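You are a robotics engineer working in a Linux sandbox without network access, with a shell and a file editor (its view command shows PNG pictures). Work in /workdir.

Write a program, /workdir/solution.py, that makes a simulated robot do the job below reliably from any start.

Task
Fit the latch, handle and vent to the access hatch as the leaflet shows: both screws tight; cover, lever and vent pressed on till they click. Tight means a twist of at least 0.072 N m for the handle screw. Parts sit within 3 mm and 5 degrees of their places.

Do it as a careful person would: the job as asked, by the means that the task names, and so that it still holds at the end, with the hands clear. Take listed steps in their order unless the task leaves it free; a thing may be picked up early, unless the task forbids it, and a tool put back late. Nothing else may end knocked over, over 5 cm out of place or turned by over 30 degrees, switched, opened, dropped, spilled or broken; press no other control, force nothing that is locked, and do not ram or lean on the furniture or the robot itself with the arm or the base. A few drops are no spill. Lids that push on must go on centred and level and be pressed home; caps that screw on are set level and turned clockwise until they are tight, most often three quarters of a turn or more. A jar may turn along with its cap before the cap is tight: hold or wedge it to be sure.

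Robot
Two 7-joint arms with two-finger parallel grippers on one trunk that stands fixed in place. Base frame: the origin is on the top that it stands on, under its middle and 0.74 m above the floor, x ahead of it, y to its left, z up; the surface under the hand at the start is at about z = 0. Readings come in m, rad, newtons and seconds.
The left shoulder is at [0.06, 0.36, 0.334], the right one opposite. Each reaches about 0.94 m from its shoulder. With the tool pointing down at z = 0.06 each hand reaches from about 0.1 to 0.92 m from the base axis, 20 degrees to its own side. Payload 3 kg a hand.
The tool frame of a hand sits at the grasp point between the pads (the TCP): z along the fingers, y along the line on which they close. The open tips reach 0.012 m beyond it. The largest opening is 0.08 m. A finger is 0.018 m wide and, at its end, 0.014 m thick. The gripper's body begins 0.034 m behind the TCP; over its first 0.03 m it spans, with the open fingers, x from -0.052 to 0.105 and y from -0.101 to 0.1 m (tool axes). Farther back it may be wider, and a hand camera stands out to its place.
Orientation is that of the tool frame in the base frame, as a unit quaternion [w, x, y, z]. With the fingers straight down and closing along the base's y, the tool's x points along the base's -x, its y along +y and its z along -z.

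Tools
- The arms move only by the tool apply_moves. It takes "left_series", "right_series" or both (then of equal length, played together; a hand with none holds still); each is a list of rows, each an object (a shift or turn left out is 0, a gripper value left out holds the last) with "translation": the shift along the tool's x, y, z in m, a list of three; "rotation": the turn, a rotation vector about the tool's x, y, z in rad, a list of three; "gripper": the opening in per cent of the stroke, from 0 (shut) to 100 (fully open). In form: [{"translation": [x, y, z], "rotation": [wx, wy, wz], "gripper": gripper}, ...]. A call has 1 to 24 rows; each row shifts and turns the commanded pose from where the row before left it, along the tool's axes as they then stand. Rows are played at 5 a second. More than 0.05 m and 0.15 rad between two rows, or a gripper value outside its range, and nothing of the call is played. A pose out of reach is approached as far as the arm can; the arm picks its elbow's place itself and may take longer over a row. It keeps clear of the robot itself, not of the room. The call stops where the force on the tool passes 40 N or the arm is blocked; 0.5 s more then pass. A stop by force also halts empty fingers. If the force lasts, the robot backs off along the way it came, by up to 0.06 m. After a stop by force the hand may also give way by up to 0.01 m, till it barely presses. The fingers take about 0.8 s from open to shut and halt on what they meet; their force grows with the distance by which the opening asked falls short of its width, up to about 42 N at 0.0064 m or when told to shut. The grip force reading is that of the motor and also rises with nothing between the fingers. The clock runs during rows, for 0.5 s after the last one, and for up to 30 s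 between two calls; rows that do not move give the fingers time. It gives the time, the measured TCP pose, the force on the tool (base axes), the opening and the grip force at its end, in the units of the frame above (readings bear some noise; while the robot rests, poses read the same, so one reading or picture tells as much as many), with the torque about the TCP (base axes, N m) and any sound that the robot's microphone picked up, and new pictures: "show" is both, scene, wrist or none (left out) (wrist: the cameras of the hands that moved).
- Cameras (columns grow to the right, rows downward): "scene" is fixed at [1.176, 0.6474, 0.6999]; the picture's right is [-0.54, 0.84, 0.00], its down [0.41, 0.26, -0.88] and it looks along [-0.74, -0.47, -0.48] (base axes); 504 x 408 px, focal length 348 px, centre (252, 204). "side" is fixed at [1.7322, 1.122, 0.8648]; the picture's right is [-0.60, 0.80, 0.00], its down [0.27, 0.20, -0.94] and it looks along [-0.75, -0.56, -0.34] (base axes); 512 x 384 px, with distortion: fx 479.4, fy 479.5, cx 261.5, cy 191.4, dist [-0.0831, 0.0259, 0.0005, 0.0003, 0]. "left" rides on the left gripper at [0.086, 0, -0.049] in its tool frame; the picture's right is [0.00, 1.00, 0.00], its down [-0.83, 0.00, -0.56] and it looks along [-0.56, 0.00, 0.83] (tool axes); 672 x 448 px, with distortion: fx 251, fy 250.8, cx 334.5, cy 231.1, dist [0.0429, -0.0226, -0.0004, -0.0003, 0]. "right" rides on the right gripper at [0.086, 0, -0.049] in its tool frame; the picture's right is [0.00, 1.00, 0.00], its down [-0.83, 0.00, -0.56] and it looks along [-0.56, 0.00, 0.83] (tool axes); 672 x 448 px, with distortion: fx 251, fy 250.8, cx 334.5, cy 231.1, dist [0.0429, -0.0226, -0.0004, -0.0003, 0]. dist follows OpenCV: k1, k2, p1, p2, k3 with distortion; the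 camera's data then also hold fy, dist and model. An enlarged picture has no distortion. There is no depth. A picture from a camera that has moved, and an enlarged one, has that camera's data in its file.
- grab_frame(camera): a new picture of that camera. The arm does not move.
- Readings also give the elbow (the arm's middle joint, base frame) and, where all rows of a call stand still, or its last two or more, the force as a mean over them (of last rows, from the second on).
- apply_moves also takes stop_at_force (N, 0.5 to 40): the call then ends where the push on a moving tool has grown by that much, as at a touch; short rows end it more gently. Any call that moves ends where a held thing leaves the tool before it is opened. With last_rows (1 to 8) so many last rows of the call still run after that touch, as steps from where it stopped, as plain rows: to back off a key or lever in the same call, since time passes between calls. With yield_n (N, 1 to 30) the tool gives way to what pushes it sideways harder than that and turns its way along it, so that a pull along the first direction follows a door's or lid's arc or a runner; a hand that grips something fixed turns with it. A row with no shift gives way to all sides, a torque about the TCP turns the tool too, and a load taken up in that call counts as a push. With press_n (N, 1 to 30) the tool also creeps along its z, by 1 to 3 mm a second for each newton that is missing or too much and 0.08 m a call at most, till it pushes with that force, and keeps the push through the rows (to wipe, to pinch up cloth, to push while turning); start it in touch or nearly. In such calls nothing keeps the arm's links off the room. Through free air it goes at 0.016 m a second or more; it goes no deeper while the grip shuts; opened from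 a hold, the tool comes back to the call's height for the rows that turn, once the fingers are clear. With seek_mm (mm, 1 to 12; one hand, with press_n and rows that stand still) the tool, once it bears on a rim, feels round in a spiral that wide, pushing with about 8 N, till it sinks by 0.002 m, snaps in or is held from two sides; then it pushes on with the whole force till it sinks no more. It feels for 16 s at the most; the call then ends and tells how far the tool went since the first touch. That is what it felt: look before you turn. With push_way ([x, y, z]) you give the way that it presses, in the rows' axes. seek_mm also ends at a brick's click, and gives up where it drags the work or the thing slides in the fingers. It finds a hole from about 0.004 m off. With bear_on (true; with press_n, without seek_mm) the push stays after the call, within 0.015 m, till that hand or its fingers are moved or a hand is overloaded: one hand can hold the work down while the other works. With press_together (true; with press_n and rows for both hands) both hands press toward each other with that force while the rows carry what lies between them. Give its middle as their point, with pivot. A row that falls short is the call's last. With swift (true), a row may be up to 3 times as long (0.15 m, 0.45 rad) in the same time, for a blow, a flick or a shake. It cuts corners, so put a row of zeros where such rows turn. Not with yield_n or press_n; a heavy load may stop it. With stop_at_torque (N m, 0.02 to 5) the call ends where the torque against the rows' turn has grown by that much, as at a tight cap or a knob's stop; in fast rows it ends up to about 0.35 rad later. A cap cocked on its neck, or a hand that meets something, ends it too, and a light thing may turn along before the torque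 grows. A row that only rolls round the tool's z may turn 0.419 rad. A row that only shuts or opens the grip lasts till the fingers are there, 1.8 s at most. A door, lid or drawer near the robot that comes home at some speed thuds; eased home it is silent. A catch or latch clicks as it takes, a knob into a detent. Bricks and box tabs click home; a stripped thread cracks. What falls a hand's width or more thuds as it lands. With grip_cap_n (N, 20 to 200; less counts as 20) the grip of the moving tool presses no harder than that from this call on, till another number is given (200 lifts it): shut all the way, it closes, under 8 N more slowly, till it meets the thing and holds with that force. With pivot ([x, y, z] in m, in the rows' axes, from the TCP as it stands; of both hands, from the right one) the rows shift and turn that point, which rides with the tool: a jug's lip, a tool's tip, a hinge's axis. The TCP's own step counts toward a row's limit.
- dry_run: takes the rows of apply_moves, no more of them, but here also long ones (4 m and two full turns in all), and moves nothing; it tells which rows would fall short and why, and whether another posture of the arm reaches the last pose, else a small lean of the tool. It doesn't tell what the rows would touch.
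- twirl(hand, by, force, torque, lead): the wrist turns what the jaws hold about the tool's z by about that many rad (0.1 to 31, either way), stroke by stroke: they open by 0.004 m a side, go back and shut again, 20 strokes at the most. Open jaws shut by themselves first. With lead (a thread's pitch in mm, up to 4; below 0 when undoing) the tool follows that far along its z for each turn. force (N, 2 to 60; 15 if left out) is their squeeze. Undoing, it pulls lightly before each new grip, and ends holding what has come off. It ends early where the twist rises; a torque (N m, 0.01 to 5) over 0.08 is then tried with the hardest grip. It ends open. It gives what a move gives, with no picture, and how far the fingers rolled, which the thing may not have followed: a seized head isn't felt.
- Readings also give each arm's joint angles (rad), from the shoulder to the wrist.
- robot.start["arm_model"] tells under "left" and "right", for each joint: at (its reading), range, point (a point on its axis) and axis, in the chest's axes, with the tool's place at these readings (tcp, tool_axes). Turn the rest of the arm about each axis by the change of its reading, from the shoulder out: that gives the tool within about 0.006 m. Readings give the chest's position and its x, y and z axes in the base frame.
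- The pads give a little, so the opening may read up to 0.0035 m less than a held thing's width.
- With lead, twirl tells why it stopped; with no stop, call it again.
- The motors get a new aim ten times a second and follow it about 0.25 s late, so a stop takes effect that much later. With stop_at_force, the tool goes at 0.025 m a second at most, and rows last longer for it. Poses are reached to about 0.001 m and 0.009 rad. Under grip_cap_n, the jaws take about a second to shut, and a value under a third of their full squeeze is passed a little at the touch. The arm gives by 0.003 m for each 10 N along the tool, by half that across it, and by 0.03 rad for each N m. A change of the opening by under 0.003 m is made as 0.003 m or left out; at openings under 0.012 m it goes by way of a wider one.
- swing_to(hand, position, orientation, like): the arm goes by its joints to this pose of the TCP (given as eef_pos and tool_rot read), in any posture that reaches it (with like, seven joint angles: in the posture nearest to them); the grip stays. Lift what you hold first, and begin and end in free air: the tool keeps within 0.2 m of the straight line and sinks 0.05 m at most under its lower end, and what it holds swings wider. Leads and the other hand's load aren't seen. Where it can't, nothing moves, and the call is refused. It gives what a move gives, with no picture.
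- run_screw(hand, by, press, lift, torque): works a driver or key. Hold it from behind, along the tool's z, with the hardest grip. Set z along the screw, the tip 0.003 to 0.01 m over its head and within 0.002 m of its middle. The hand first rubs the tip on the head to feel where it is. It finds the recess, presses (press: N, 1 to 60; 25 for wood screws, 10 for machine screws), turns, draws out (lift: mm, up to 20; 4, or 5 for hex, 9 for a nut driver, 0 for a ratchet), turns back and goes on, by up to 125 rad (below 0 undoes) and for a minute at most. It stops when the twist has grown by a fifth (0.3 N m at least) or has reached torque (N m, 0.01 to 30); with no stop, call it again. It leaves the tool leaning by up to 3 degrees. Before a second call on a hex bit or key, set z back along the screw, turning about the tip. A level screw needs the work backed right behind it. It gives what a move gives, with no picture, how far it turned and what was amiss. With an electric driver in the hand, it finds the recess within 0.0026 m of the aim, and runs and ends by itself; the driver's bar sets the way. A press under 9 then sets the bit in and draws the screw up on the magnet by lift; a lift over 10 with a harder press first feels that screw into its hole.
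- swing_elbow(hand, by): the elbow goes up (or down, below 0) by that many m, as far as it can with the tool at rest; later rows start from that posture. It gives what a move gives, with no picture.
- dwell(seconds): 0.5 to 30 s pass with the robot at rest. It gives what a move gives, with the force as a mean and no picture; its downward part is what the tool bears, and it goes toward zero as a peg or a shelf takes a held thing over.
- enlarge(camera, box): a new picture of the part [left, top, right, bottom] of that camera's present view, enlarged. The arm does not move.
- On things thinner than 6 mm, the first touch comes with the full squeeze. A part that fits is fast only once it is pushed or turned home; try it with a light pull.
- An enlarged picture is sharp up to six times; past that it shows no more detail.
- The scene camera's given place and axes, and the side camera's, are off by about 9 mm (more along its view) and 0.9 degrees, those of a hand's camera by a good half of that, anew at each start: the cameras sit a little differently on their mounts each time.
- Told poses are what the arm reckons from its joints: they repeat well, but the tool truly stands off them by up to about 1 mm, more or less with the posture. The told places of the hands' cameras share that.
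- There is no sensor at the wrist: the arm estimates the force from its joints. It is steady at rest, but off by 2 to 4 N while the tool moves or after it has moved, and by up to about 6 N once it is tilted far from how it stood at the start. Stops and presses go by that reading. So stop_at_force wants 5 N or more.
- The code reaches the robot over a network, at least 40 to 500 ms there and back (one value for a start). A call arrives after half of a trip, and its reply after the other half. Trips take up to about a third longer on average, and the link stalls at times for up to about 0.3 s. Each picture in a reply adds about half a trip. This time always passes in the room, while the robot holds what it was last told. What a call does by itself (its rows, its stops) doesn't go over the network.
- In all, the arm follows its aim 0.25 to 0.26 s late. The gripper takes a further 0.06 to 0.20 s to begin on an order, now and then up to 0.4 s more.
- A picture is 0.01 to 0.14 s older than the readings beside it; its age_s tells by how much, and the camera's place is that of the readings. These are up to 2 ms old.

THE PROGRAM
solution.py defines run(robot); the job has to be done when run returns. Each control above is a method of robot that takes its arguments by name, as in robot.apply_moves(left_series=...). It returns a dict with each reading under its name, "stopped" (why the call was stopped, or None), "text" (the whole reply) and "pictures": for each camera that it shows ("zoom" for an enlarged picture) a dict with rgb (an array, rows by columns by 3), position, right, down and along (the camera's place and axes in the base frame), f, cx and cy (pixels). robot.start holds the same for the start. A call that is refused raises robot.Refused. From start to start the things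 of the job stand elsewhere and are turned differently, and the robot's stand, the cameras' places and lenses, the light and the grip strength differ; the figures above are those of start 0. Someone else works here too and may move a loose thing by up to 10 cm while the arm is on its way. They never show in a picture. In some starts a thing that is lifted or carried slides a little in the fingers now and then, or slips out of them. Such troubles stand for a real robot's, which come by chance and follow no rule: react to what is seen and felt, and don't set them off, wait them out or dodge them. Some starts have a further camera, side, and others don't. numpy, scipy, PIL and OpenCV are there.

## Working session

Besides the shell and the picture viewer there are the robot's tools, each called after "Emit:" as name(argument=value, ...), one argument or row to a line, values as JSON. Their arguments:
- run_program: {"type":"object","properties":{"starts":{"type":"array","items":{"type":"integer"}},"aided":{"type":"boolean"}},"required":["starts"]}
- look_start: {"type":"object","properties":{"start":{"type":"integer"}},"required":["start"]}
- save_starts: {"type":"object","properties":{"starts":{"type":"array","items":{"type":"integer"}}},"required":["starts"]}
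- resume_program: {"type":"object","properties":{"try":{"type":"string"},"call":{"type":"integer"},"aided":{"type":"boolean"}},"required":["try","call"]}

Start 0 reads:
t: 0.0
left_eef_pos: [0.4505, 0.4863, 0.2635]
left_tool_rot: [0.0, 0.0, 1.0, 0.0]
left_wrist_force: [0.0, 0.0, 0.0]
left_ft_torque: [0.0, 0.0, 0.0]
left_finger_gap: 0.0799
left_grasp_force: 0.1
left_joint angles: [-0.335, -0.323, 0.023, 2.608, 0.009, 0.857, -0.319]
left_elbow: [0.0398, 0.351, 0.6601]
right_eef_pos: [0.6148, 0.0143, 0.3585]
right_tool_rot: [-0.001, 0.0, 1.0, 0.0]
right_wrist_force: [0.0, 0.0, 0.0]
right_ft_torque: [0.0, 0.0, 0.0]
right_finger_gap: 0.0799
right_grasp_force: 0.1
right_joint angles: [0.522, 0.368, 0.087, 1.503, -0.031, 1.274, 0.613]
right_elbow: [0.2209, -0.2589, 0.5991]
chest position: [-0.0, 0.0001, 0.334]
chest axes: [[1.0, -0.0002, 0.0], [0.0002, 1.0, 0.0], [0.0, 0.0, 1.0]]
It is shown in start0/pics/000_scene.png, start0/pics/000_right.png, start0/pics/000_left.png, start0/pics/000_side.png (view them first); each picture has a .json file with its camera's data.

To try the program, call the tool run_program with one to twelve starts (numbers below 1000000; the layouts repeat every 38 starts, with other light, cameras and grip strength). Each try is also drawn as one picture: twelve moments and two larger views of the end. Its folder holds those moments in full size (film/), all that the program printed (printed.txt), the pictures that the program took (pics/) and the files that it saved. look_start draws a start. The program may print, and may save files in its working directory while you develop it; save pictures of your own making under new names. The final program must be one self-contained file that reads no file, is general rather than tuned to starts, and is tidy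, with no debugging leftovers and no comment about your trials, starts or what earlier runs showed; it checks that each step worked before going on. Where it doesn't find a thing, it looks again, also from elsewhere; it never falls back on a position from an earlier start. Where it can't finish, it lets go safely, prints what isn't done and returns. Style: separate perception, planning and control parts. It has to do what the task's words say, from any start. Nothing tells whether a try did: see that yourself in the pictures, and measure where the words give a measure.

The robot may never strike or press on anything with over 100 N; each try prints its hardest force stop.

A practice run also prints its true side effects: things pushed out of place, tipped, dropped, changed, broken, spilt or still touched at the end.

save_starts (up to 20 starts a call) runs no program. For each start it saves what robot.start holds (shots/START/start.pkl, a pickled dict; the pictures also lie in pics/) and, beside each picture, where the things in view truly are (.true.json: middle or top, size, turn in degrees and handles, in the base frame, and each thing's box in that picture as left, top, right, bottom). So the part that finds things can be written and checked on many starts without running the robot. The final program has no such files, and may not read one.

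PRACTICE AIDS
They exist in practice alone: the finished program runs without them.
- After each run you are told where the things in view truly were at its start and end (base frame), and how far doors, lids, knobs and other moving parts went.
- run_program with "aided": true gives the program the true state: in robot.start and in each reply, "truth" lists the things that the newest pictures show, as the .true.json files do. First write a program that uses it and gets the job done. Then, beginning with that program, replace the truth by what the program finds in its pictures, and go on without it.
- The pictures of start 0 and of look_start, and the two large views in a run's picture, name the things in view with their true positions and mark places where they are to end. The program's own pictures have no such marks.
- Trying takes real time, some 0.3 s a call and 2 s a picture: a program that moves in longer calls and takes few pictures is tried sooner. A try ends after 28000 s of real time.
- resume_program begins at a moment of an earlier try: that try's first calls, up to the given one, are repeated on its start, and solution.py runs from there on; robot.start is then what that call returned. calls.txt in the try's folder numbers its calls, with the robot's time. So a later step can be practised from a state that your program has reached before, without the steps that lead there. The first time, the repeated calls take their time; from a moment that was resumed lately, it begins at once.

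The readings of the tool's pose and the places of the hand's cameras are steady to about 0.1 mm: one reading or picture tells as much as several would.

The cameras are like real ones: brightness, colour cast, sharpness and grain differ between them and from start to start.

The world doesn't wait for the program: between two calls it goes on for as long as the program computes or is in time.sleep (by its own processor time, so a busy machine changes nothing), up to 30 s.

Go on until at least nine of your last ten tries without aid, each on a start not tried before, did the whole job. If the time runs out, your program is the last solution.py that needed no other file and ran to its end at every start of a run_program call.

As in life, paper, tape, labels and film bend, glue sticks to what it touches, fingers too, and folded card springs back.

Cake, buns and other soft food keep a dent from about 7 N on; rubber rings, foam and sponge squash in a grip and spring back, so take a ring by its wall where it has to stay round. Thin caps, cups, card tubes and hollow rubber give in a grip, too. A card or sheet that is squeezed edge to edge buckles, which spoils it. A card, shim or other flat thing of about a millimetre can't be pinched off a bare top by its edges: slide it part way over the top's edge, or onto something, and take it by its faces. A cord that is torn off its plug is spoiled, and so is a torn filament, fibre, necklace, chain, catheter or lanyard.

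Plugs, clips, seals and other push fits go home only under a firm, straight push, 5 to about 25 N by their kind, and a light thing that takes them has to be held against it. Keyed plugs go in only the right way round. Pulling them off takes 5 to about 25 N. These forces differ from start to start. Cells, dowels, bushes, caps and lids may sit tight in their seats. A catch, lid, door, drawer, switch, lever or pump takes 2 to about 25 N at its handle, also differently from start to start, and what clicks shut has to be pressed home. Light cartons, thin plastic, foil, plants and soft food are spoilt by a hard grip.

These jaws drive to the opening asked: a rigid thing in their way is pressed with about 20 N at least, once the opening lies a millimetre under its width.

```bash
cd /workdir; ls -laR . | head -80; for f in start0/pics/*.json; do echo $f; cat $f; echo; done; nproc; free -g; python3 --version; pip list 2>/dev/null
```

```text
.:
total 16
drwxr-xr-x  4 agent agent 4096 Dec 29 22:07 .
drwxr-xr-x 22 root  root  4096 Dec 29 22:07 ..
drwxr-xr-x  2 agent agent 4096 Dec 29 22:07 pics
drwxr-xr-x  3 agent agent 4096 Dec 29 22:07 start0

./pics:
total 8
drwxr-xr-x 2 agent agent 4096 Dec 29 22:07 .
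drwxr-xr-x 4 agent agent 4096 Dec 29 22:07 ..

./start0:
total 12
drwxr-xr-x 3 agent agent 4096 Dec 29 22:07 .
drwxr-xr-x 4 agent agent 4096 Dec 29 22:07 ..
drwxr-xr-x 2 agent agent 4096 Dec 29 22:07 pics

./start0/pics:
total 1556
drwxr-xr-x 2 agent agent   4096 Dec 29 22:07 .
drwxr-xr-x 3 agent agent   4096 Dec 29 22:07 ..
-rw-r--r-- 1 agent agent    270 Jan  1  1970 000_left.json
-rw-r--r-- 1 agent agent 451098 Jan  1  1970 000_left.png
-rw-r--r-- 1 agent agent    274 Jan  1  1970 000_right.json
-rw-r--r-- 1 agent agent 418028 Jan  1  1970 000_right.png
-rw-r--r-- 1 agent agent    197 Jan  1  1970 000_scene.json
-rw-r--r-- 1 agent agent 360057 Jan  1  1970 000_scene.png
-rw-r--r-- 1 agent agent    274 Jan  1  1970 000_side.json
-rw-r--r-- 1 agent agent 330667 Jan  1  1970 000_side.png
start0/pics/000_left.json
{"position": [0.3642, 0.486, 0.3126], "right": [-0.0005, 1.0, 0.0007], "down": [0.8268, 0.0, 0.5625], "along": [0.5625, 0.0008, -0.8268], "f": 251.0, "cx": 334.5, "cy": 231.1, "fy": 250.8, "dist": [0.0429, -0.0226, -0.0004, -0.0003, 0], "model": "radial", "age_s": 0.02}
start0/pics/000_right.json
{"position": [0.5297, 0.0131, 0.4083], "right": [-0.0011, 1.0, 0.0005], "down": [0.8276, 0.0006, 0.5614], "along": [0.5614, 0.001, -0.8276], "f": 251.0, "cx": 334.5, "cy": 231.1, "fy": 250.8, "dist": [0.0429, -0.0226, -0.0004, -0.0003, 0], "model": "radial", "age_s": 0.051}
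start0/pics/000_scene.json
{"position": [1.176, 0.6474, 0.6999], "right": [-0.5351, 0.8448, 0.0], "down": [0.4079, 0.2583, -0.8757], "along": [-0.7398, -0.4686, -0.4828], "f": 348.3, "cx": 252.0, "cy": 204.0, "age_s": 0.021}
start0/pics/000_side.json
{"position": [1.7322, 1.122, 0.8648], "right": [-0.5994, 0.8005, 0.0], "down": [0.272, 0.2037, -0.9405], "along": [-0.7528, -0.5637, -0.3398], "f": 479.4, "cx": 261.5, "cy": 191.4, "fy": 479.5, "dist": [-0.0831, 0.0259, 0.0005, 0.0003, 0], "model": "radial", "age_s": 0.045}
2
               total        used        free      shared  buff/cache   available
Mem:               3           0           3           0           0           3
Swap:              0           0           0
Python 3.13.15
```

View /workdir/start0/pics/000_scene.png

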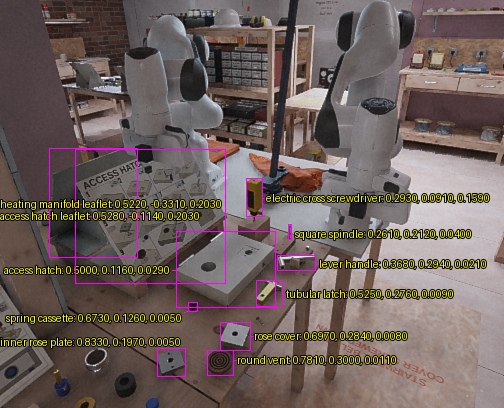

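View /workdir/start0/pics/000_right.png

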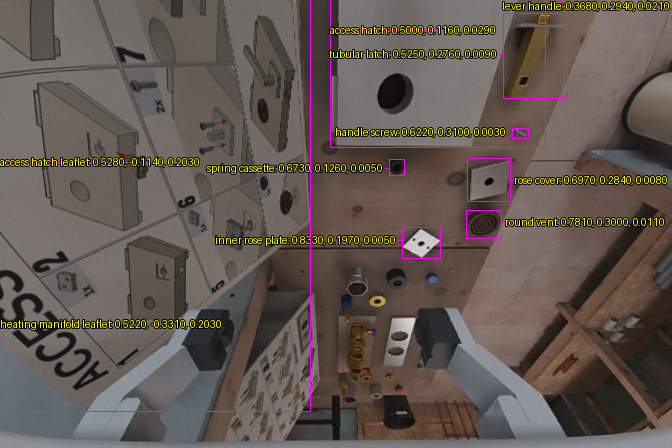

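View /workdir/start0/pics/000_left.png

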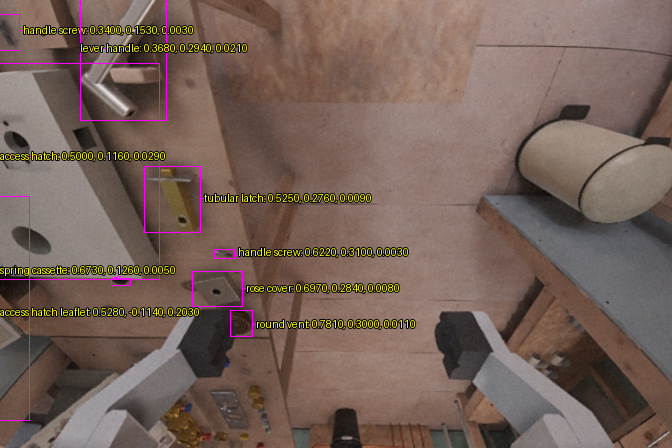

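View /workdir/start0/pics/000_side.png

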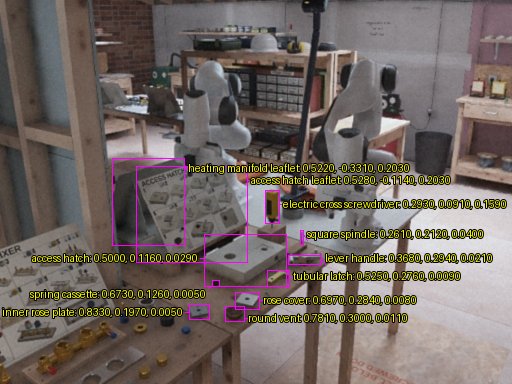

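Emit:
save_starts(
  starts=[0,1,2,3,4,5,6,7,8,9,10,11,12,13,14,15,16,17,18,19],
)

```text
shots/0: start.pkl, pics/000_scene.true.json, pics/000_right.true.json, pics/000_left.true.json, pics/000_side.true.json
shots/1: start.pkl, pics/000_scene.true.json, pics/000_right.true.json, pics/000_left.true.json, pics/000_side.true.json
shots/2: start.pkl, pics/000_scene.true.json, pics/000_right.true.json, pics/000_left.true.json, pics/000_side.true.json
shots/3: start.pkl, pics/000_scene.true.json, pics/000_right.true.json, pics/000_left.true.json, pics/000_side.true.json
shots/4: start.pkl, pics/000_scene.true.json, pics/000_right.true.json, pics/000_left.true.json, pics/000_side.true.json
shots/5: start.pkl, pics/000_scene.true.json, pics/000_right.true.json, pics/000_left.true.json, pics/000_side.true.json
shots/6: start.pkl, pics/000_scene.true.json, pics/000_right.true.json, pics/000_left.true.json, pics/000_side.true.json
shots/7: start.pkl, pics/000_scene.true.json, pics/000_right.true.json, pics/000_left.true.json, pics/000_side.true.json
shots/8: start.pkl, pics/000_scene.true.json, pics/000_right.true.json, pics/000_left.true.json, pics/000_side.true.json
shots/9: start.pkl, pics/000_scene.true.json, pics/000_right.true.json, pics/000_left.true.json, pics/000_side.true.json
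shots/10: start.pkl, pics/000_scene.true.json, pics/000_right.true.json, pics/000_left.true.json, pics/000_side.true.json
shots/11: start.pkl, pics/000_scene.true.json, pics/000_right.true.json, pics/000_left.true.json, pics/000_side.true.json
shots/12: start.pkl, pics/000_scene.true.json, pics/000_right.true.json, pics/000_left.true.json, pics/000_side.true.json
shots/13: start.pkl, pics/000_scene.true.json, pics/000_right.true.json, pics/000_left.true.json, pics/000_side.true.json
shots/14: start.pkl, pics/000_scene.true.json, pics/000_right.true.json, pics/000_left.true.json, pics/000_side.true.json
shots/15: start.pkl, pics/000_scene.true.json, pics/000_right.true.json, pics/000_left.true.json, pics/000_side.true.json
shots/16: start.pkl, pics/000_scene.true.json, pics/000_right.true.json, pics/000_left.true.json, pics/000_side.true.json
shots/17: start.pkl, pics/000_scene.true.json, pics/000_right.true.json, pics/000_left.true.json, pics/000_side.true.json
shots/18: start.pkl, pics/000_scene.true.json, pics/000_right.true.json, pics/000_left.true.json, pics/000_side.true.json
shots/19: start.pkl, pics/000_scene.true.json, pics/000_right.true.json, pics/000_left.true.json, pics/000_side.true.json
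```

Emit:
save_starts(
  starts=[20,21,22,23,24,25,26,27,28,29,30,31,32,33,34,35,36,37],
)

```text
shots/20: start.pkl, pics/000_scene.true.json, pics/000_right.true.json, pics/000_left.true.json, pics/000_side.true.json
shots/21: start.pkl, pics/000_scene.true.json, pics/000_right.true.json, pics/000_left.true.json, pics/000_side.true.json
shots/22: start.pkl, pics/000_scene.true.json, pics/000_right.true.json, pics/000_left.true.json, pics/000_side.true.json
shots/23: start.pkl, pics/000_scene.true.json, pics/000_right.true.json, pics/000_left.true.json, pics/000_side.true.json
shots/24: start.pkl, pics/000_scene.true.json, pics/000_right.true.json, pics/000_left.true.json
shots/25: start.pkl, pics/000_scene.true.json, pics/000_right.true.json, pics/000_left.true.json, pics/000_side.true.json
shots/26: start.pkl, pics/000_scene.true.json, pics/000_right.true.json, pics/000_left.true.json, pics/000_side.true.json
shots/27: start.pkl, pics/000_scene.true.json, pics/000_right.true.json, pics/000_left.true.json, pics/000_side.true.json
shots/28: start.pkl, pics/000_scene.true.json, pics/000_right.true.json, pics/000_left.true.json, pics/000_side.true.json
shots/29: start.pkl, pics/000_scene.true.json, pics/000_right.true.json, pics/000_left.true.json, pics/000_side.true.json
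shots/30: start.pkl, pics/000_scene.true.json, pics/000_right.true.json, pics/000_left.true.json, pics/000_side.true.json
shots/31: start.pkl, pics/000_scene.true.json, pics/000_right.true.json, pics/000_left.true.json, pics/000_side.true.json
shots/32: start.pkl, pics/000_scene.true.json, pics/000_right.true.json, pics/000_left.true.json, pics/000_side.true.json
shots/33: start.pkl, pics/000_scene.true.json, pics/000_right.true.json, pics/000_left.true.json, pics/000_side.true.json
shots/34: start.pkl, pics/000_scene.true.json, pics/000_right.true.json, pics/000_left.true.json, pics/000_side.true.json
shots/35: start.pkl, pics/000_scene.true.json, pics/000_right.true.json, pics/000_left.true.json, pics/000_side.true.json
shots/36: start.pkl, pics/000_scene.true.json, pics/000_right.true.json, pics/000_left.true.json, pics/000_side.true.json
shots/37: start.pkl, pics/000_scene.true.json, pics/000_right.true.json, pics/000_left.true.json, pics/000_side.true.json
```

```bash
cd /workdir; ls -R shots/0; cat shots/0/pics/000_scene.true.json; echo; cat shots/0/pics/000_right.true.json; echo; python3 -c "
import pickle
d=pickle.load(open('shots/0/start.pkl','rb'))
for k,v in d.items():
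    if k=='pictures':
        for c,p in v.items(): print(c,{a:(b if a!='rgb' else b.shape) for a,b in p.items()})
    else: print(k,':',v)
"; python3 -c "import cv2,scipy,numpy,PIL;print(cv2.__version__,scipy.__version__,numpy.__version__,PIL.__version__)"; python3 -c "import matplotlib"; python3 -c "import torch"; python3 -c "import sklearn"; which gcc g++ cc clang; lscpu | head -30
```

```text
shots/0:
pics
start.pkl

shots/0/pics:
000_left.json
000_left.png
000_left.true.json
000_right.json
000_right.png
000_right.true.json
000_scene.json
000_scene.png
000_scene.true.json
000_side.json
000_side.png
000_side.true.json
{"time_s": 0.0, "things": [{"name": "access hatch", "centre": [0.5, 0.116, 0.029], "size": [0.25, 0.199, 0.057], "yaw": 179.0, "tilt": 0, "foot_top_z": [0.0, 0.057], "box": [176, 231, 275, 307]}, {"name": "tubular latch", "centre": [0.525, 0.276, 0.009], "size": [0.056, 0.09, 0.019], "yaw": -91.0, "tilt": 0, "foot_top_z": [0.0, 0.019], "box": [256, 280, 282, 306]}, {"name": "square spindle", "centre": [0.261, 0.212, 0.04], "size": [0.008, 0.008, 0.072], "yaw": 180.0, "tilt": 0, "foot_top_z": [0.004, 0.076], "box": [288, 224, 291, 239]}, {"name": "spring cassette", "centre": [0.673, 0.126, 0.005], "size": [0.023, 0.023, 0.01], "yaw": -147.0, "tilt": 0, "foot_top_z": [0.0, 0.01], "box": [188, 302, 197, 311]}, {"name": "inner rose plate", "centre": [0.833, 0.197, 0.005], "size": [0.052, 0.052, 0.01], "yaw": -123.0, "tilt": 0, "foot_top_z": [0.0, 0.01], "box": [157, 348, 185, 376]}, {"name": "handle screw", "centre": [0.34, 0.153, 0.003], "size": [0.009, 0.009, 0.026], "yaw": 10.0, "tilt": 83, "foot_top_z": [-0.003, 0.01]}, {"name": "handle screw", "centre": [0.622, 0.31, 0.003], "size": [0.009, 0.009, 0.026], "yaw": 65.0, "tilt": 83, "foot_top_z": [-0.003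, 0.01]}, {"name": "rose cover", "centre": [0.697, 0.284, 0.008], "size": [0.059, 0.059, 0.015], "yaw": -165.0, "tilt": 0, "foot_top_z": [0.0, 0.015], "box": [220, 322, 250, 350]}, {"name": "lever handle", "centre": [0.368, 0.294, 0.021], "size": [0.02, 0.122, 0.044], "yaw": -6.0, "tilt": 90, "foot_top_z": [0.011, 0.031], "box": [277, 255, 315, 270]}, {"name": "round vent", "centre": [0.781, 0.3, 0.011], "size": [0.058, 0.058, 0.021], "yaw": -175.0, "tilt": 0, "foot_top_z": [0.0, 0.021], "box": [207, 350, 233, 375]}, {"name": "access hatch leaflet", "centre": [0.528, -0.114, 0.203], "size": [0.42, 0.193, 0.265], "yaw": 180.0, "tilt": 0, "foot_top_z": [0.07, 0.335], "box": [75, 149, 225, 283]}, {"name": "electric cross screwdriver", "centre": [0.293, 0.091, 0.159], "size": [0.042, 0.042, 0.134], "yaw": 180.0, "tilt": 0, "foot_top_z": [0.092, 0.226], "box": [246, 178, 262, 216]}, {"name": "heating manifold leaflet", "centre": [0.522, -0.331, 0.203], "size": [0.42, 0.193, 0.265], "yaw": 0.0, "tilt": 0, "foot_top_z": [0.07, 0.335], "box": [49, 148, 137, 257]}]}
{"time_s": 0.0, "things": [{"name": "access hatch", "centre": [0.5, 0.116, 0.029], "size": [0.25, 0.199, 0.057], "yaw": 179.0, "tilt": 0, "foot_top_z": [0.0, 0.057], "box": [330, -82, 545, 147]}, {"name": "tubular latch", "centre": [0.525, 0.276, 0.009], "size": [0.056, 0.09, 0.019], "yaw": -91.0, "tilt": 0, "foot_top_z": [0.0, 0.019], "box": [503, 13, 567, 98]}, {"name": "square spindle", "centre": [0.261, 0.212, 0.04], "size": [0.008, 0.008, 0.072], "yaw": 180.0, "tilt": 0, "foot_top_z": [0.004, 0.076]}, {"name": "spring cassette", "centre": [0.673, 0.126, 0.005], "size": [0.023, 0.023, 0.01], "yaw": -147.0, "tilt": 0, "foot_top_z": [0.0, 0.01], "box": [389, 159, 404, 175]}, {"name": "inner rose plate", "centre": [0.833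, 0.197, 0.005], "size": [0.052, 0.052, 0.01], "yaw": -123.0, "tilt": 0, "foot_top_z": [0.0, 0.01], "box": [402, 227, 440, 258]}, {"name": "handle screw", "centre": [0.34, 0.153, 0.003], "size": [0.009, 0.009, 0.026], "yaw": 10.0, "tilt": 83, "foot_top_z": [-0.003, 0.01]}, {"name": "handle screw", "centre": [0.622, 0.31, 0.003], "size": [0.009, 0.009, 0.026], "yaw": 65.0, "tilt": 83, "foot_top_z": [-0.003, 0.01], "box": [512, 128, 528, 138]}, {"name": "rose cover", "centre": [0.697, 0.284, 0.008], "size": [0.059, 0.059, 0.015], "yaw": -165.0, "tilt": 0, "foot_top_z": [0.0, 0.015], "box": [467, 158, 510, 201]}, {"name": "lever handle", "centre": [0.368, 0.294, 0.021], "size": [0.02, 0.122, 0.044], "yaw": -6.0, "tilt": 90, "foot_top_z": [0.011, 0.031], "box": [546, -72, 575, -48]}, {"name": "round vent", "centre": [0.781, 0.3, 0.011], "size": [0.058, 0.058, 0.021], "yaw": -175.0, "tilt": 0, "foot_top_z": [0.0, 0.021], "box": [466, 210, 501, 238]}, {"name": "access hatch leaflet", "centre": [0.528, -0.114, 0.203], "size": [0.42, 0.193, 0.265], "yaw": 180.0, "tilt": 0, "foot_top_z": [0.07, 0.335], "box": [-47, -82, 310, 411]}, {"name": "electric cross screwdriver", "centre": [0.293, 0.091, 0.159], "size": [0.042, 0.042, 0.134], "yaw": 180.0, "tilt": 0, "foot_top_z": [0.092, 0.226]}, {"name": "heating manifold leaflet", "centre": [0.522, -0.331, 0.203], "size": [0.42, 0.193, 0.265], "yaw": 0.0, "tilt": 0, "foot_top_z": [0.07, 0.335], "box": [-75, 246, -7, 400]}]}
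stopped : None
text : t: 0.0
left_eef_pos: [0.4505, 0.4863, 0.2635]
left_tool_rot: [0.0, 0.0, 1.0, 0.0]
left_wrist_force: [0.0, 0.0, 0.0]
left_ft_torque: [0.0, 0.0, 0.0]
left_finger_gap: 0.0799
left_grasp_force: 0.1
left_joint angles: [-0.335, -0.323, 0.023, 2.608, 0.009, 0.857, -0.319]
left_elbow: [0.0398, 0.351, 0.6601]
right_eef_pos: [0.6148, 0.0143, 0.3585]
right_tool_rot: [-0.001, 0.0, 1.0, 0.0]
right_wrist_force: [0.0, 0.0, 0.0]
right_ft_torque: [0.0, 0.0, 0.0]
right_finger_gap: 0.0799
right_grasp_force: 0.1
right_joint angles: [0.522, 0.368, 0.087, 1.503, -0.031, 1.274, 0.613]
right_elbow: [0.2209, -0.2589, 0.5991]
chest position: [-0.0, 0.0001, 0.334]
chest axes: [[1.0, -0.0002, 0.0], [0.0002, 1.0, 0.0], [0.0, 0.0, 1.0]]
t : 0.0
left_eef_pos : [0.4505, 0.4863, 0.2635]
left_tool_rot : [0.0, 0.0, 1.0, 0.0]
left_wrist_force : [0.0, 0.0, 0.0]
left_ft_torque : [0.0, 0.0, 0.0]
left_finger_gap : 0.0799
left_grasp_force : 0.1
left_joint angles : [-0.335, -0.323, 0.023, 2.608, 0.009, 0.857, -0.319]
left_elbow : [0.0398, 0.351, 0.6601]
right_eef_pos : [0.6148, 0.0143, 0.3585]
right_tool_rot : [-0.001, 0.0, 1.0, 0.0]
right_wrist_force : [0.0, 0.0, 0.0]
right_ft_torque : [0.0, 0.0, 0.0]
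right_finger_gap : 0.0799
right_grasp_force : 0.1
right_joint angles : [0.522, 0.368, 0.087, 1.503, -0.031, 1.274, 0.613]
right_elbow : [0.2209, -0.2589, 0.5991]
chest position : [-0.0, 0.0001, 0.334]
chest axes : [[1.0, -0.0002, 0.0], [0.0002, 1.0, 0.0], [0.0, 0.0, 1.0]]
scene {'position': array([1.176 , 0.6474, 0.6999]), 'right': array([-0.5351,  0.8448,  0.    ]), 'down': array([ 0.4079,  0.2583, -0.8757]), 'along': array([-0.7398, -0.4686, -0.4828]), 'f': 348.3, 'cx': 252.0, 'cy': 204.0, 'age_s': 0.021, 'rgb': (408, 504, 3)}
right {'position': array([0.5297, 0.0131, 0.4083]), 'right': array([-1.1e-03,  1.0e+00,  5.0e-04]), 'down': array([8.276e-01, 6.000e-04, 5.614e-01]), 'along': array([ 0.5614,  0.001 , -0.8276]), 'f': 251.0, 'cx': 334.5, 'cy': 231.1, 'fy': 250.8, 'dist': array([ 0.0429, -0.0226, -0.0004, -0.0003,  0.    ]), 'model': 'radial', 'age_s': 0.051, 'rgb': (448, 672, 3)}
left {'position': array([0.3642, 0.486 , 0.3126]), 'right': array([-5.e-04,  1.e+00,  7.e-04]), 'down': array([0.8268, 0.    , 0.5625]), 'along': array([ 5.625e-01,  8.000e-04, -8.268e-01]), 'f': 251.0, 'cx': 334.5, 'cy': 231.1, 'fy': 250.8, 'dist': array([ 0.0429, -0.0226, -0.0004, -0.0003,  0.    ]), 'model': 'radial', 'age_s': 0.02, 'rgb': (448, 672, 3)}
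side {'position': array([1.7322, 1.122 , 0.8648]), 'right': array([-0.5994,  0.8005,  0.    ]), 'down': array([ 0.272 ,  0.2037, -0.9405]), 'along': array([-0.7528, -0.5637, -0.3398]), 'f': 479.4, 'cx': 261.5, 'cy': 191.4, 'fy': 479.5, 'dist': array([-0.0831,  0.0259,  0.0005,  0.0003,  0.    ]), 'model': 'radial', 'age_s': 0.045, 'rgb': (384, 512, 3)}
arm_model : {'left': {'at': [-0.33475, -0.32271, 0.02182, 2.60787, 0.00942, 0.85626, -0.32009], 'range': [[-2.86234, 2.86234], [-1.72788, 1.72788], [-2.86234, 2.86234], [0.10472, 3.03687], [-2.86234, 2.86234], [-0.57596, 3.12414], [-3.64774, 2.07694]], 'point': [[0.06, 0.36, 0.0], [0.06, 0.36, 0.0], [-0.0347, 0.3271, 0.2997], [0.0398, 0.3511, 0.3259], [0.3667, 0.4586, 0.1366], [0.3667, 0.4586, 0.1366], [0.4503, 0.4863, 0.0296]], 'axis': [[0.0, 0.0, -1.0], [-0.3285, 0.9445, 0.0], [0.2996, 0.1042, -0.9484], [-0.3089, 0.9511, 0.0069], [-0.7171, -0.2377, 0.6552], [-0.3147, 0.9492, -0.0001], [-0.0001, 0.0001, 1.0]], 'slides': [False, False, False, False, False, False, False], 'tcp': [0.4503, 0.4863, -0.0704], 'tool_axes': [[-1.0, 0.0, -0.0001], [0.0, 1.0, -0.0001], [0.0001, -0.0001, -1.0]]}, 'right': {'at': [0.5215, 0.36757, 0.08744, 1.5022, -0.03229, 1.27479, 0.61191], 'range': [[-2.86234, 2.86234], [-1.72788, 1.72788], [-2.86234, 2.86234], [0.10472, 3.03687], [-2.86234, 2.86234], [-0.57596, 3.12414], [-3.64774, 2.07694]], 'point': [[0.06, -0.36, 0.0], [0.06, -0.36, 0.0], [0.1585, -0.3034, 0.2949], [0.2214, -0.259, 0.2654], [0.543, -0.0362, 0.2317], [0.543, -0.0362, 0.2317], [0.6149, 0.0144, 0.1246]], 'axis': [[0.0, 0.0, 1.0], [-0.4981, 0.8671, 0.0], [0.3116, 0.179, 0.9332], [-0.5669, 0.8232, 0.0314], [0.7822, 0.5499, -0.2931], [-0.575, 0.8182, 0.0006], [-0.0015, -0.0003, -1.0]], 'slides': [False, False, False, False, False, False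, False], 'tcp': [0.6147, 0.0144, 0.0246], 'tool_axes': [[-1.0, -0.0007, 0.0015], [-0.0007, 1.0, -0.0003], [-0.0015, -0.0003, -1.0]]}}
4.12.0 1.16.1 2.3.5 12.3.0Traceback (most recent call last):
  File "<string>", line 1, in <module>
    import matplotlib
ModuleNotFoundError: No module named 'matplotlib'
Traceback (most recent call last):
  File "<string>", line 1, in <module>
    import torch
ModuleNotFoundError: No module named 'torch'
Traceback (most recent call last):
  File "<string>", line 1, in <module>
    import sklearn
ModuleNotFoundError: No module named 'sklearn'
which: no gcc in (/usr/local/sbin:/usr/local/bin:/usr/sbin:/usr/bin:/sbin:/bin)
which: no g++ in (/usr/local/sbin:/usr/local/bin:/usr/sbin:/usr/bin:/sbin:/bin)
which: no cc in (/usr/local/sbin:/usr/local/bin:/usr/sbin:/usr/bin:/sbin:/bin)
which: no clang in (/usr/local/sbin:/usr/local/bin:/usr/sbin:/usr/bin:/sbin:/bin)
bash: lscpu: command not found
```

```bash
cd /workdir; cat > summ.py <<'E'
import json,glob,pickle
for s in range(38):
    th={}
    for f in glob.glob(f'shots/{s}/pics/*.true.json'):
        for t in json.load(open(f))['things']:
            th[(t['name'],tuple(t['centre']))]=t
    d=pickle.load(open(f'shots/{s}/start.pkl','rb'))
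    print('== start',s,'L',d['left_eef_pos'],'R',d['right_eef_pos'],'scene',d['pictures']['scene']['position'], d['chest position'])
    for k,t in sorted(th.items()):
        print('   ',t['name'],t['centre'],t['size'],t['yaw'],t['tilt'],t['foot_top_z'],{a:b for a,b in t.items() if a not in('name','centre','size','yaw','tilt','foot_top_z','box')} or '')
E
python3 summ.py > summ.txt; head -130 summ.txt
```

```text
== start 0 L [0.4505, 0.4863, 0.2635] R [0.6148, 0.0143, 0.3585] scene [1.176  0.6474 0.6999] [-0.0, 0.0001, 0.334]
    access hatch [0.5, 0.116, 0.029] [0.25, 0.199, 0.057] 179.0 0 [0.0, 0.057] 
    access hatch leaflet [0.528, -0.114, 0.203] [0.42, 0.193, 0.265] 180.0 0 [0.07, 0.335] 
    electric cross screwdriver [0.293, 0.091, 0.159] [0.042, 0.042, 0.134] 180.0 0 [0.092, 0.226] 
    handle screw [0.34, 0.153, 0.003] [0.009, 0.009, 0.026] 10.0 83 [-0.003, 0.01] 
    handle screw [0.622, 0.31, 0.003] [0.009, 0.009, 0.026] 65.0 83 [-0.003, 0.01] 
    heating manifold leaflet [0.522, -0.331, 0.203] [0.42, 0.193, 0.265] 0.0 0 [0.07, 0.335] 
    inner rose plate [0.833, 0.197, 0.005] [0.052, 0.052, 0.01] -123.0 0 [0.0, 0.01] 
    lever handle [0.368, 0.294, 0.021] [0.02, 0.122, 0.044] -6.0 90 [0.011, 0.031] 
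    rose cover [0.697, 0.284, 0.008] [0.059, 0.059, 0.015] -165.0 0 [0.0, 0.015] 
    round vent [0.781, 0.3, 0.011] [0.058, 0.058, 0.021] -175.0 0 [0.0, 0.021] 
    spring cassette [0.673, 0.126, 0.005] [0.023, 0.023, 0.01] -147.0 0 [0.0, 0.01] 
    square spindle [0.261, 0.212, 0.04] [0.008, 0.008, 0.072] 180.0 0 [0.004, 0.076] 
    tubular latch [0.525, 0.276, 0.009] [0.056, 0.09, 0.019] -91.0 0 [0.0, 0.019] 
== start 1 L [0.4199, 0.5246, 0.2634] R [0.576, -0.015, 0.3055] scene [1.7826 1.0687 0.7949] [-0.0, 0.0001, 0.334]
    access hatch [0.509, 0.083, 0.029] [0.25, 0.199, 0.057] 173.0 0 [0.0, 0.057] 
    access hatch leaflet [0.528, -0.114, 0.203] [0.42, 0.193, 0.265] 180.0 0 [0.07, 0.335] 
    electric cross screwdriver [0.293, 0.091, 0.159] [0.042, 0.042, 0.134] 180.0 0 [0.092, 0.226] 
    handle screw [0.446, 0.263, 0.003] [0.009, 0.009, 0.026] -37.0 83 [-0.003, 0.01] 
    handle screw [0.486, 0.334, 0.003] [0.009, 0.009, 0.026] 179.0 83 [-0.004, 0.01] 
    heating manifold leaflet [0.522, -0.331, 0.203] [0.42, 0.193, 0.265] 0.0 0 [0.07, 0.335] 
    inner rose plate [0.725, 0.212, 0.005] [0.052, 0.052, 0.01] 127.0 0 [0.0, 0.01] 
    lever handle [0.309, 0.312, 0.021] [0.02, 0.122, 0.044] 158.0 90 [0.011, 0.032] 
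    rose cover [0.683, 0.307, 0.008] [0.059, 0.059, 0.015] -154.0 0 [0.0, 0.015] 
    round vent [0.79, 0.322, 0.011] [0.058, 0.058, 0.021] -47.0 0 [0.0, 0.021] 
    spring cassette [0.514, 0.27, 0.005] [0.023, 0.023, 0.01] -87.0 0 [0.0, 0.01] 
    square spindle [0.261, 0.212, 0.04] [0.008, 0.008, 0.072] 180.0 0 [0.004, 0.076] 
    tubular latch [0.735, 0.059, 0.009] [0.056, 0.09, 0.019] 43.0 0 [0.0, 0.019] 
== start 2 L [0.4313, 0.4586, 0.2784] R [0.4826, 0.05, 0.3688] scene [-0.088   0.0223  0.8878] [-0.0, -0.0001, 0.3341]
    access hatch [0.513, 0.138, 0.029] [0.25, 0.199, 0.057] 7.0 0 [0.0, 0.057] 
    access hatch leaflet [0.528, -0.064, 0.203] [0.42, 0.193, 0.265] 180.0 0 [0.07, 0.335] 
    electric cross screwdriver [0.293, 0.141, 0.159] [0.042, 0.042, 0.134] 180.0 0 [0.092, 0.226] 
    handle screw [0.47, 0.379, 0.003] [0.009, 0.009, 0.026] 112.0 83 [-0.004, 0.01] 
    handle screw [0.489, 0.346, 0.003] [0.009, 0.009, 0.026] 150.0 83 [-0.004, 0.01] 
    heating manifold leaflet [0.522, -0.281, 0.203] [0.42, 0.193, 0.265] 0.0 0 [0.07, 0.335] 
    inner rose plate [0.717, 0.165, 0.005] [0.052, 0.052, 0.01] -79.0 0 [0.0, 0.01] 
    lever handle [0.243, 0.213, 0.01] [0.02, 0.122, 0.044] 165.0 90 [-0.001, 0.02] 
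    rose cover [0.668, 0.331, 0.008] [0.059, 0.059, 0.015] -156.0 0 [0.0, 0.015] 
    round vent [0.774, 0.292, 0.011] [0.058, 0.058, 0.021] 23.0 0 [0.0, 0.021] 
    spring cassette [0.501, 0.302, 0.005] [0.023, 0.023, 0.01] -83.0 0 [0.0, 0.01] 
    square spindle [0.261, 0.262, 0.04] [0.008, 0.008, 0.072] 180.0 0 [0.004, 0.076] 
    tubular latch [0.562, 0.313, 0.009] [0.056, 0.09, 0.019] 3.0 0 [0.0, 0.019] 
== start 3 L [0.4953, 0.4538, 0.2853] R [0.5564, -0.0628, 0.3376] scene [1.2635 0.9554 0.6473] [-0.0002, 0.0, 0.3339]
    access hatch [0.467, 0.084, 0.029] [0.25, 0.199, 0.057] 9.0 0 [0.0, 0.057] 
    access hatch leaflet [0.479, -0.12, 0.203] [0.42, 0.193, 0.265] -179.0 0 [0.07, 0.335] 
    electric cross screwdriver [0.243, 0.091, 0.159] [0.042, 0.042, 0.134] 180.0 0 [0.092, 0.226] 
    handle screw [0.37, 0.275, 0.003] [0.009, 0.009, 0.026] -154.0 83 [-0.004, 0.01] 
    heating manifold leaflet [0.472, -0.331, 0.203] [0.42, 0.193, 0.265] 0.0 0 [0.07, 0.335] 
    inner rose plate [0.679, 0.074, 0.005] [0.052, 0.052, 0.01] -158.0 0 [0.0, 0.01] 
    lever handle [0.255, 0.245, 0.022] [0.02, 0.122, 0.044] -91.0 179 [-0.001, 0.044] 
    rose cover [0.732, 0.298, 0.008] [0.059, 0.059, 0.015] -153.0 0 [0.0, 0.015] 
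    round vent [0.713, 0.189, 0.011] [0.058, 0.058, 0.021] 6.0 0 [0.0, 0.021] 
    spring cassette [0.437, 0.301, 0.005] [0.023, 0.023, 0.01] -27.0 0 [0.0, 0.01] 
    square spindle [0.211, 0.212, 0.04] [0.008, 0.008, 0.072] 180.0 0 [0.004, 0.076] 
    tubular latch [0.556, 0.259, 0.009] [0.056, 0.09, 0.019] -98.0 0 [0.0, 0.019] 
== start 4 L [0.4966, 0.4523, 0.2963] R [0.5249, 0.0135, 0.3704] scene [1.3142 0.8781 0.8791] [-0.0001, 0.0001, 0.334]
    access hatch [0.577, 0.132, 0.029] [0.25, 0.199, 0.057] -177.0 0 [0.0, 0.057] 
    access hatch leaflet [0.578, -0.114, 0.203] [0.42, 0.193, 0.265] 180.0 0 [0.07, 0.335] 
    electric cross screwdriver [0.343, 0.091, 0.159] [0.042, 0.042, 0.134] 180.0 0 [0.092, 0.226] 
    handle screw [0.323, 0.173, 0.003] [0.009, 0.009, 0.026] 86.0 83 [-0.004, 0.01] 
    handle screw [0.569, 0.266, 0.003] [0.009, 0.009, 0.026] -58.0 83 [-0.003, 0.01] 
    heating manifold leaflet [0.572, -0.331, 0.203] [0.42, 0.193, 0.265] 0.0 0 [0.07, 0.335] 
    inner rose plate [0.844, 0.068, 0.005] [0.052, 0.052, 0.01] -52.0 0 [0.0, 0.01] 
    lever handle [0.255, 0.278, 0.01] [0.02, 0.122, 0.044] 125.0 90 [-0.001, 0.02] 
    rose cover [0.663, 0.293, 0.008] [0.059, 0.059, 0.015] -4.0 0 [0.0, 0.015] 
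    round vent [0.763, 0.233, 0.011] [0.058, 0.058, 0.021] 173.0 0 [0.0, 0.021] 
    spring cassette [0.75, 0.154, 0.005] [0.023, 0.023, 0.01] 142.0 0 [0.0, 0.01] 
    square spindle [0.311, 0.212, 0.04] [0.008, 0.008, 0.072] 180.0 0 [0.004, 0.076] 
    tubular latch [0.482, 0.304, 0.009] [0.056, 0.09, 0.019] -57.0 0 [0.0, 0.019] 
== start 5 L [0.4519, 0.4962, 0.3027] R [0.6428, 0.0263, 0.2623] scene [1.4912 0.809  0.8333] [0.0001, 0.0001, 0.3339]
    access hatch [0.559, 0.108, 0.029] [0.25, 0.199, 0.057] -178.0 0 [0.0, 0.057] 
    access hatch leaflet [0.578, -0.114, 0.203] [0.42, 0.193, 0.265] 180.0 0 [0.07, 0.335] 
    electric cross screwdriver [0.343, 0.091, 0.159] [0.042, 0.042, 0.134] 180.0 0 [0.092, 0.226] Traceback (most recent call last):
  File "/workdir/summ.py", line 10, in <module>
    print('   ',t['name'],t['centre'],t['size'],t['yaw'],t['tilt'],t['foot_top_z'],{a:b for a,b in t.items() if a not in('name','centre','size','yaw','tilt','foot_top_z','box')} or '')
                                      ~^^^^^^^^
KeyError: 'size'
```

```bash
cd /workdir; python3 -c "
import cv2,numpy as np
for k in range(2):
  ims=[cv2.imread(f'shots/{s}/pics/000_scene.png') for s in range(k*12,k*12+12)]
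  print([i.shape for i in ims])
  ims=[cv2.resize(i,(504,408)) for i in ims]
  cv2.imwrite(f'pics/m{k}.png',np.vstack([np.hstack(ims[r*4:r*4+4]) for r in range(3)]))
"
```

```text
[(408, 504, 3), (408, 504, 3), (408, 504, 3), (408, 504, 3), (408, 504, 3), (408, 504, 3), (408, 504, 3), (408, 504, 3), (408, 504, 3), (408, 504, 3), (408, 504, 3), (408, 504, 3)]
[(408, 504, 3), (408, 504, 3), (408, 504, 3), (408, 504, 3), (408, 504, 3), (408, 504, 3), (408, 504, 3), (408, 504, 3), (408, 504, 3), (408, 504, 3), (408, 504, 3), (408, 504, 3)]
```

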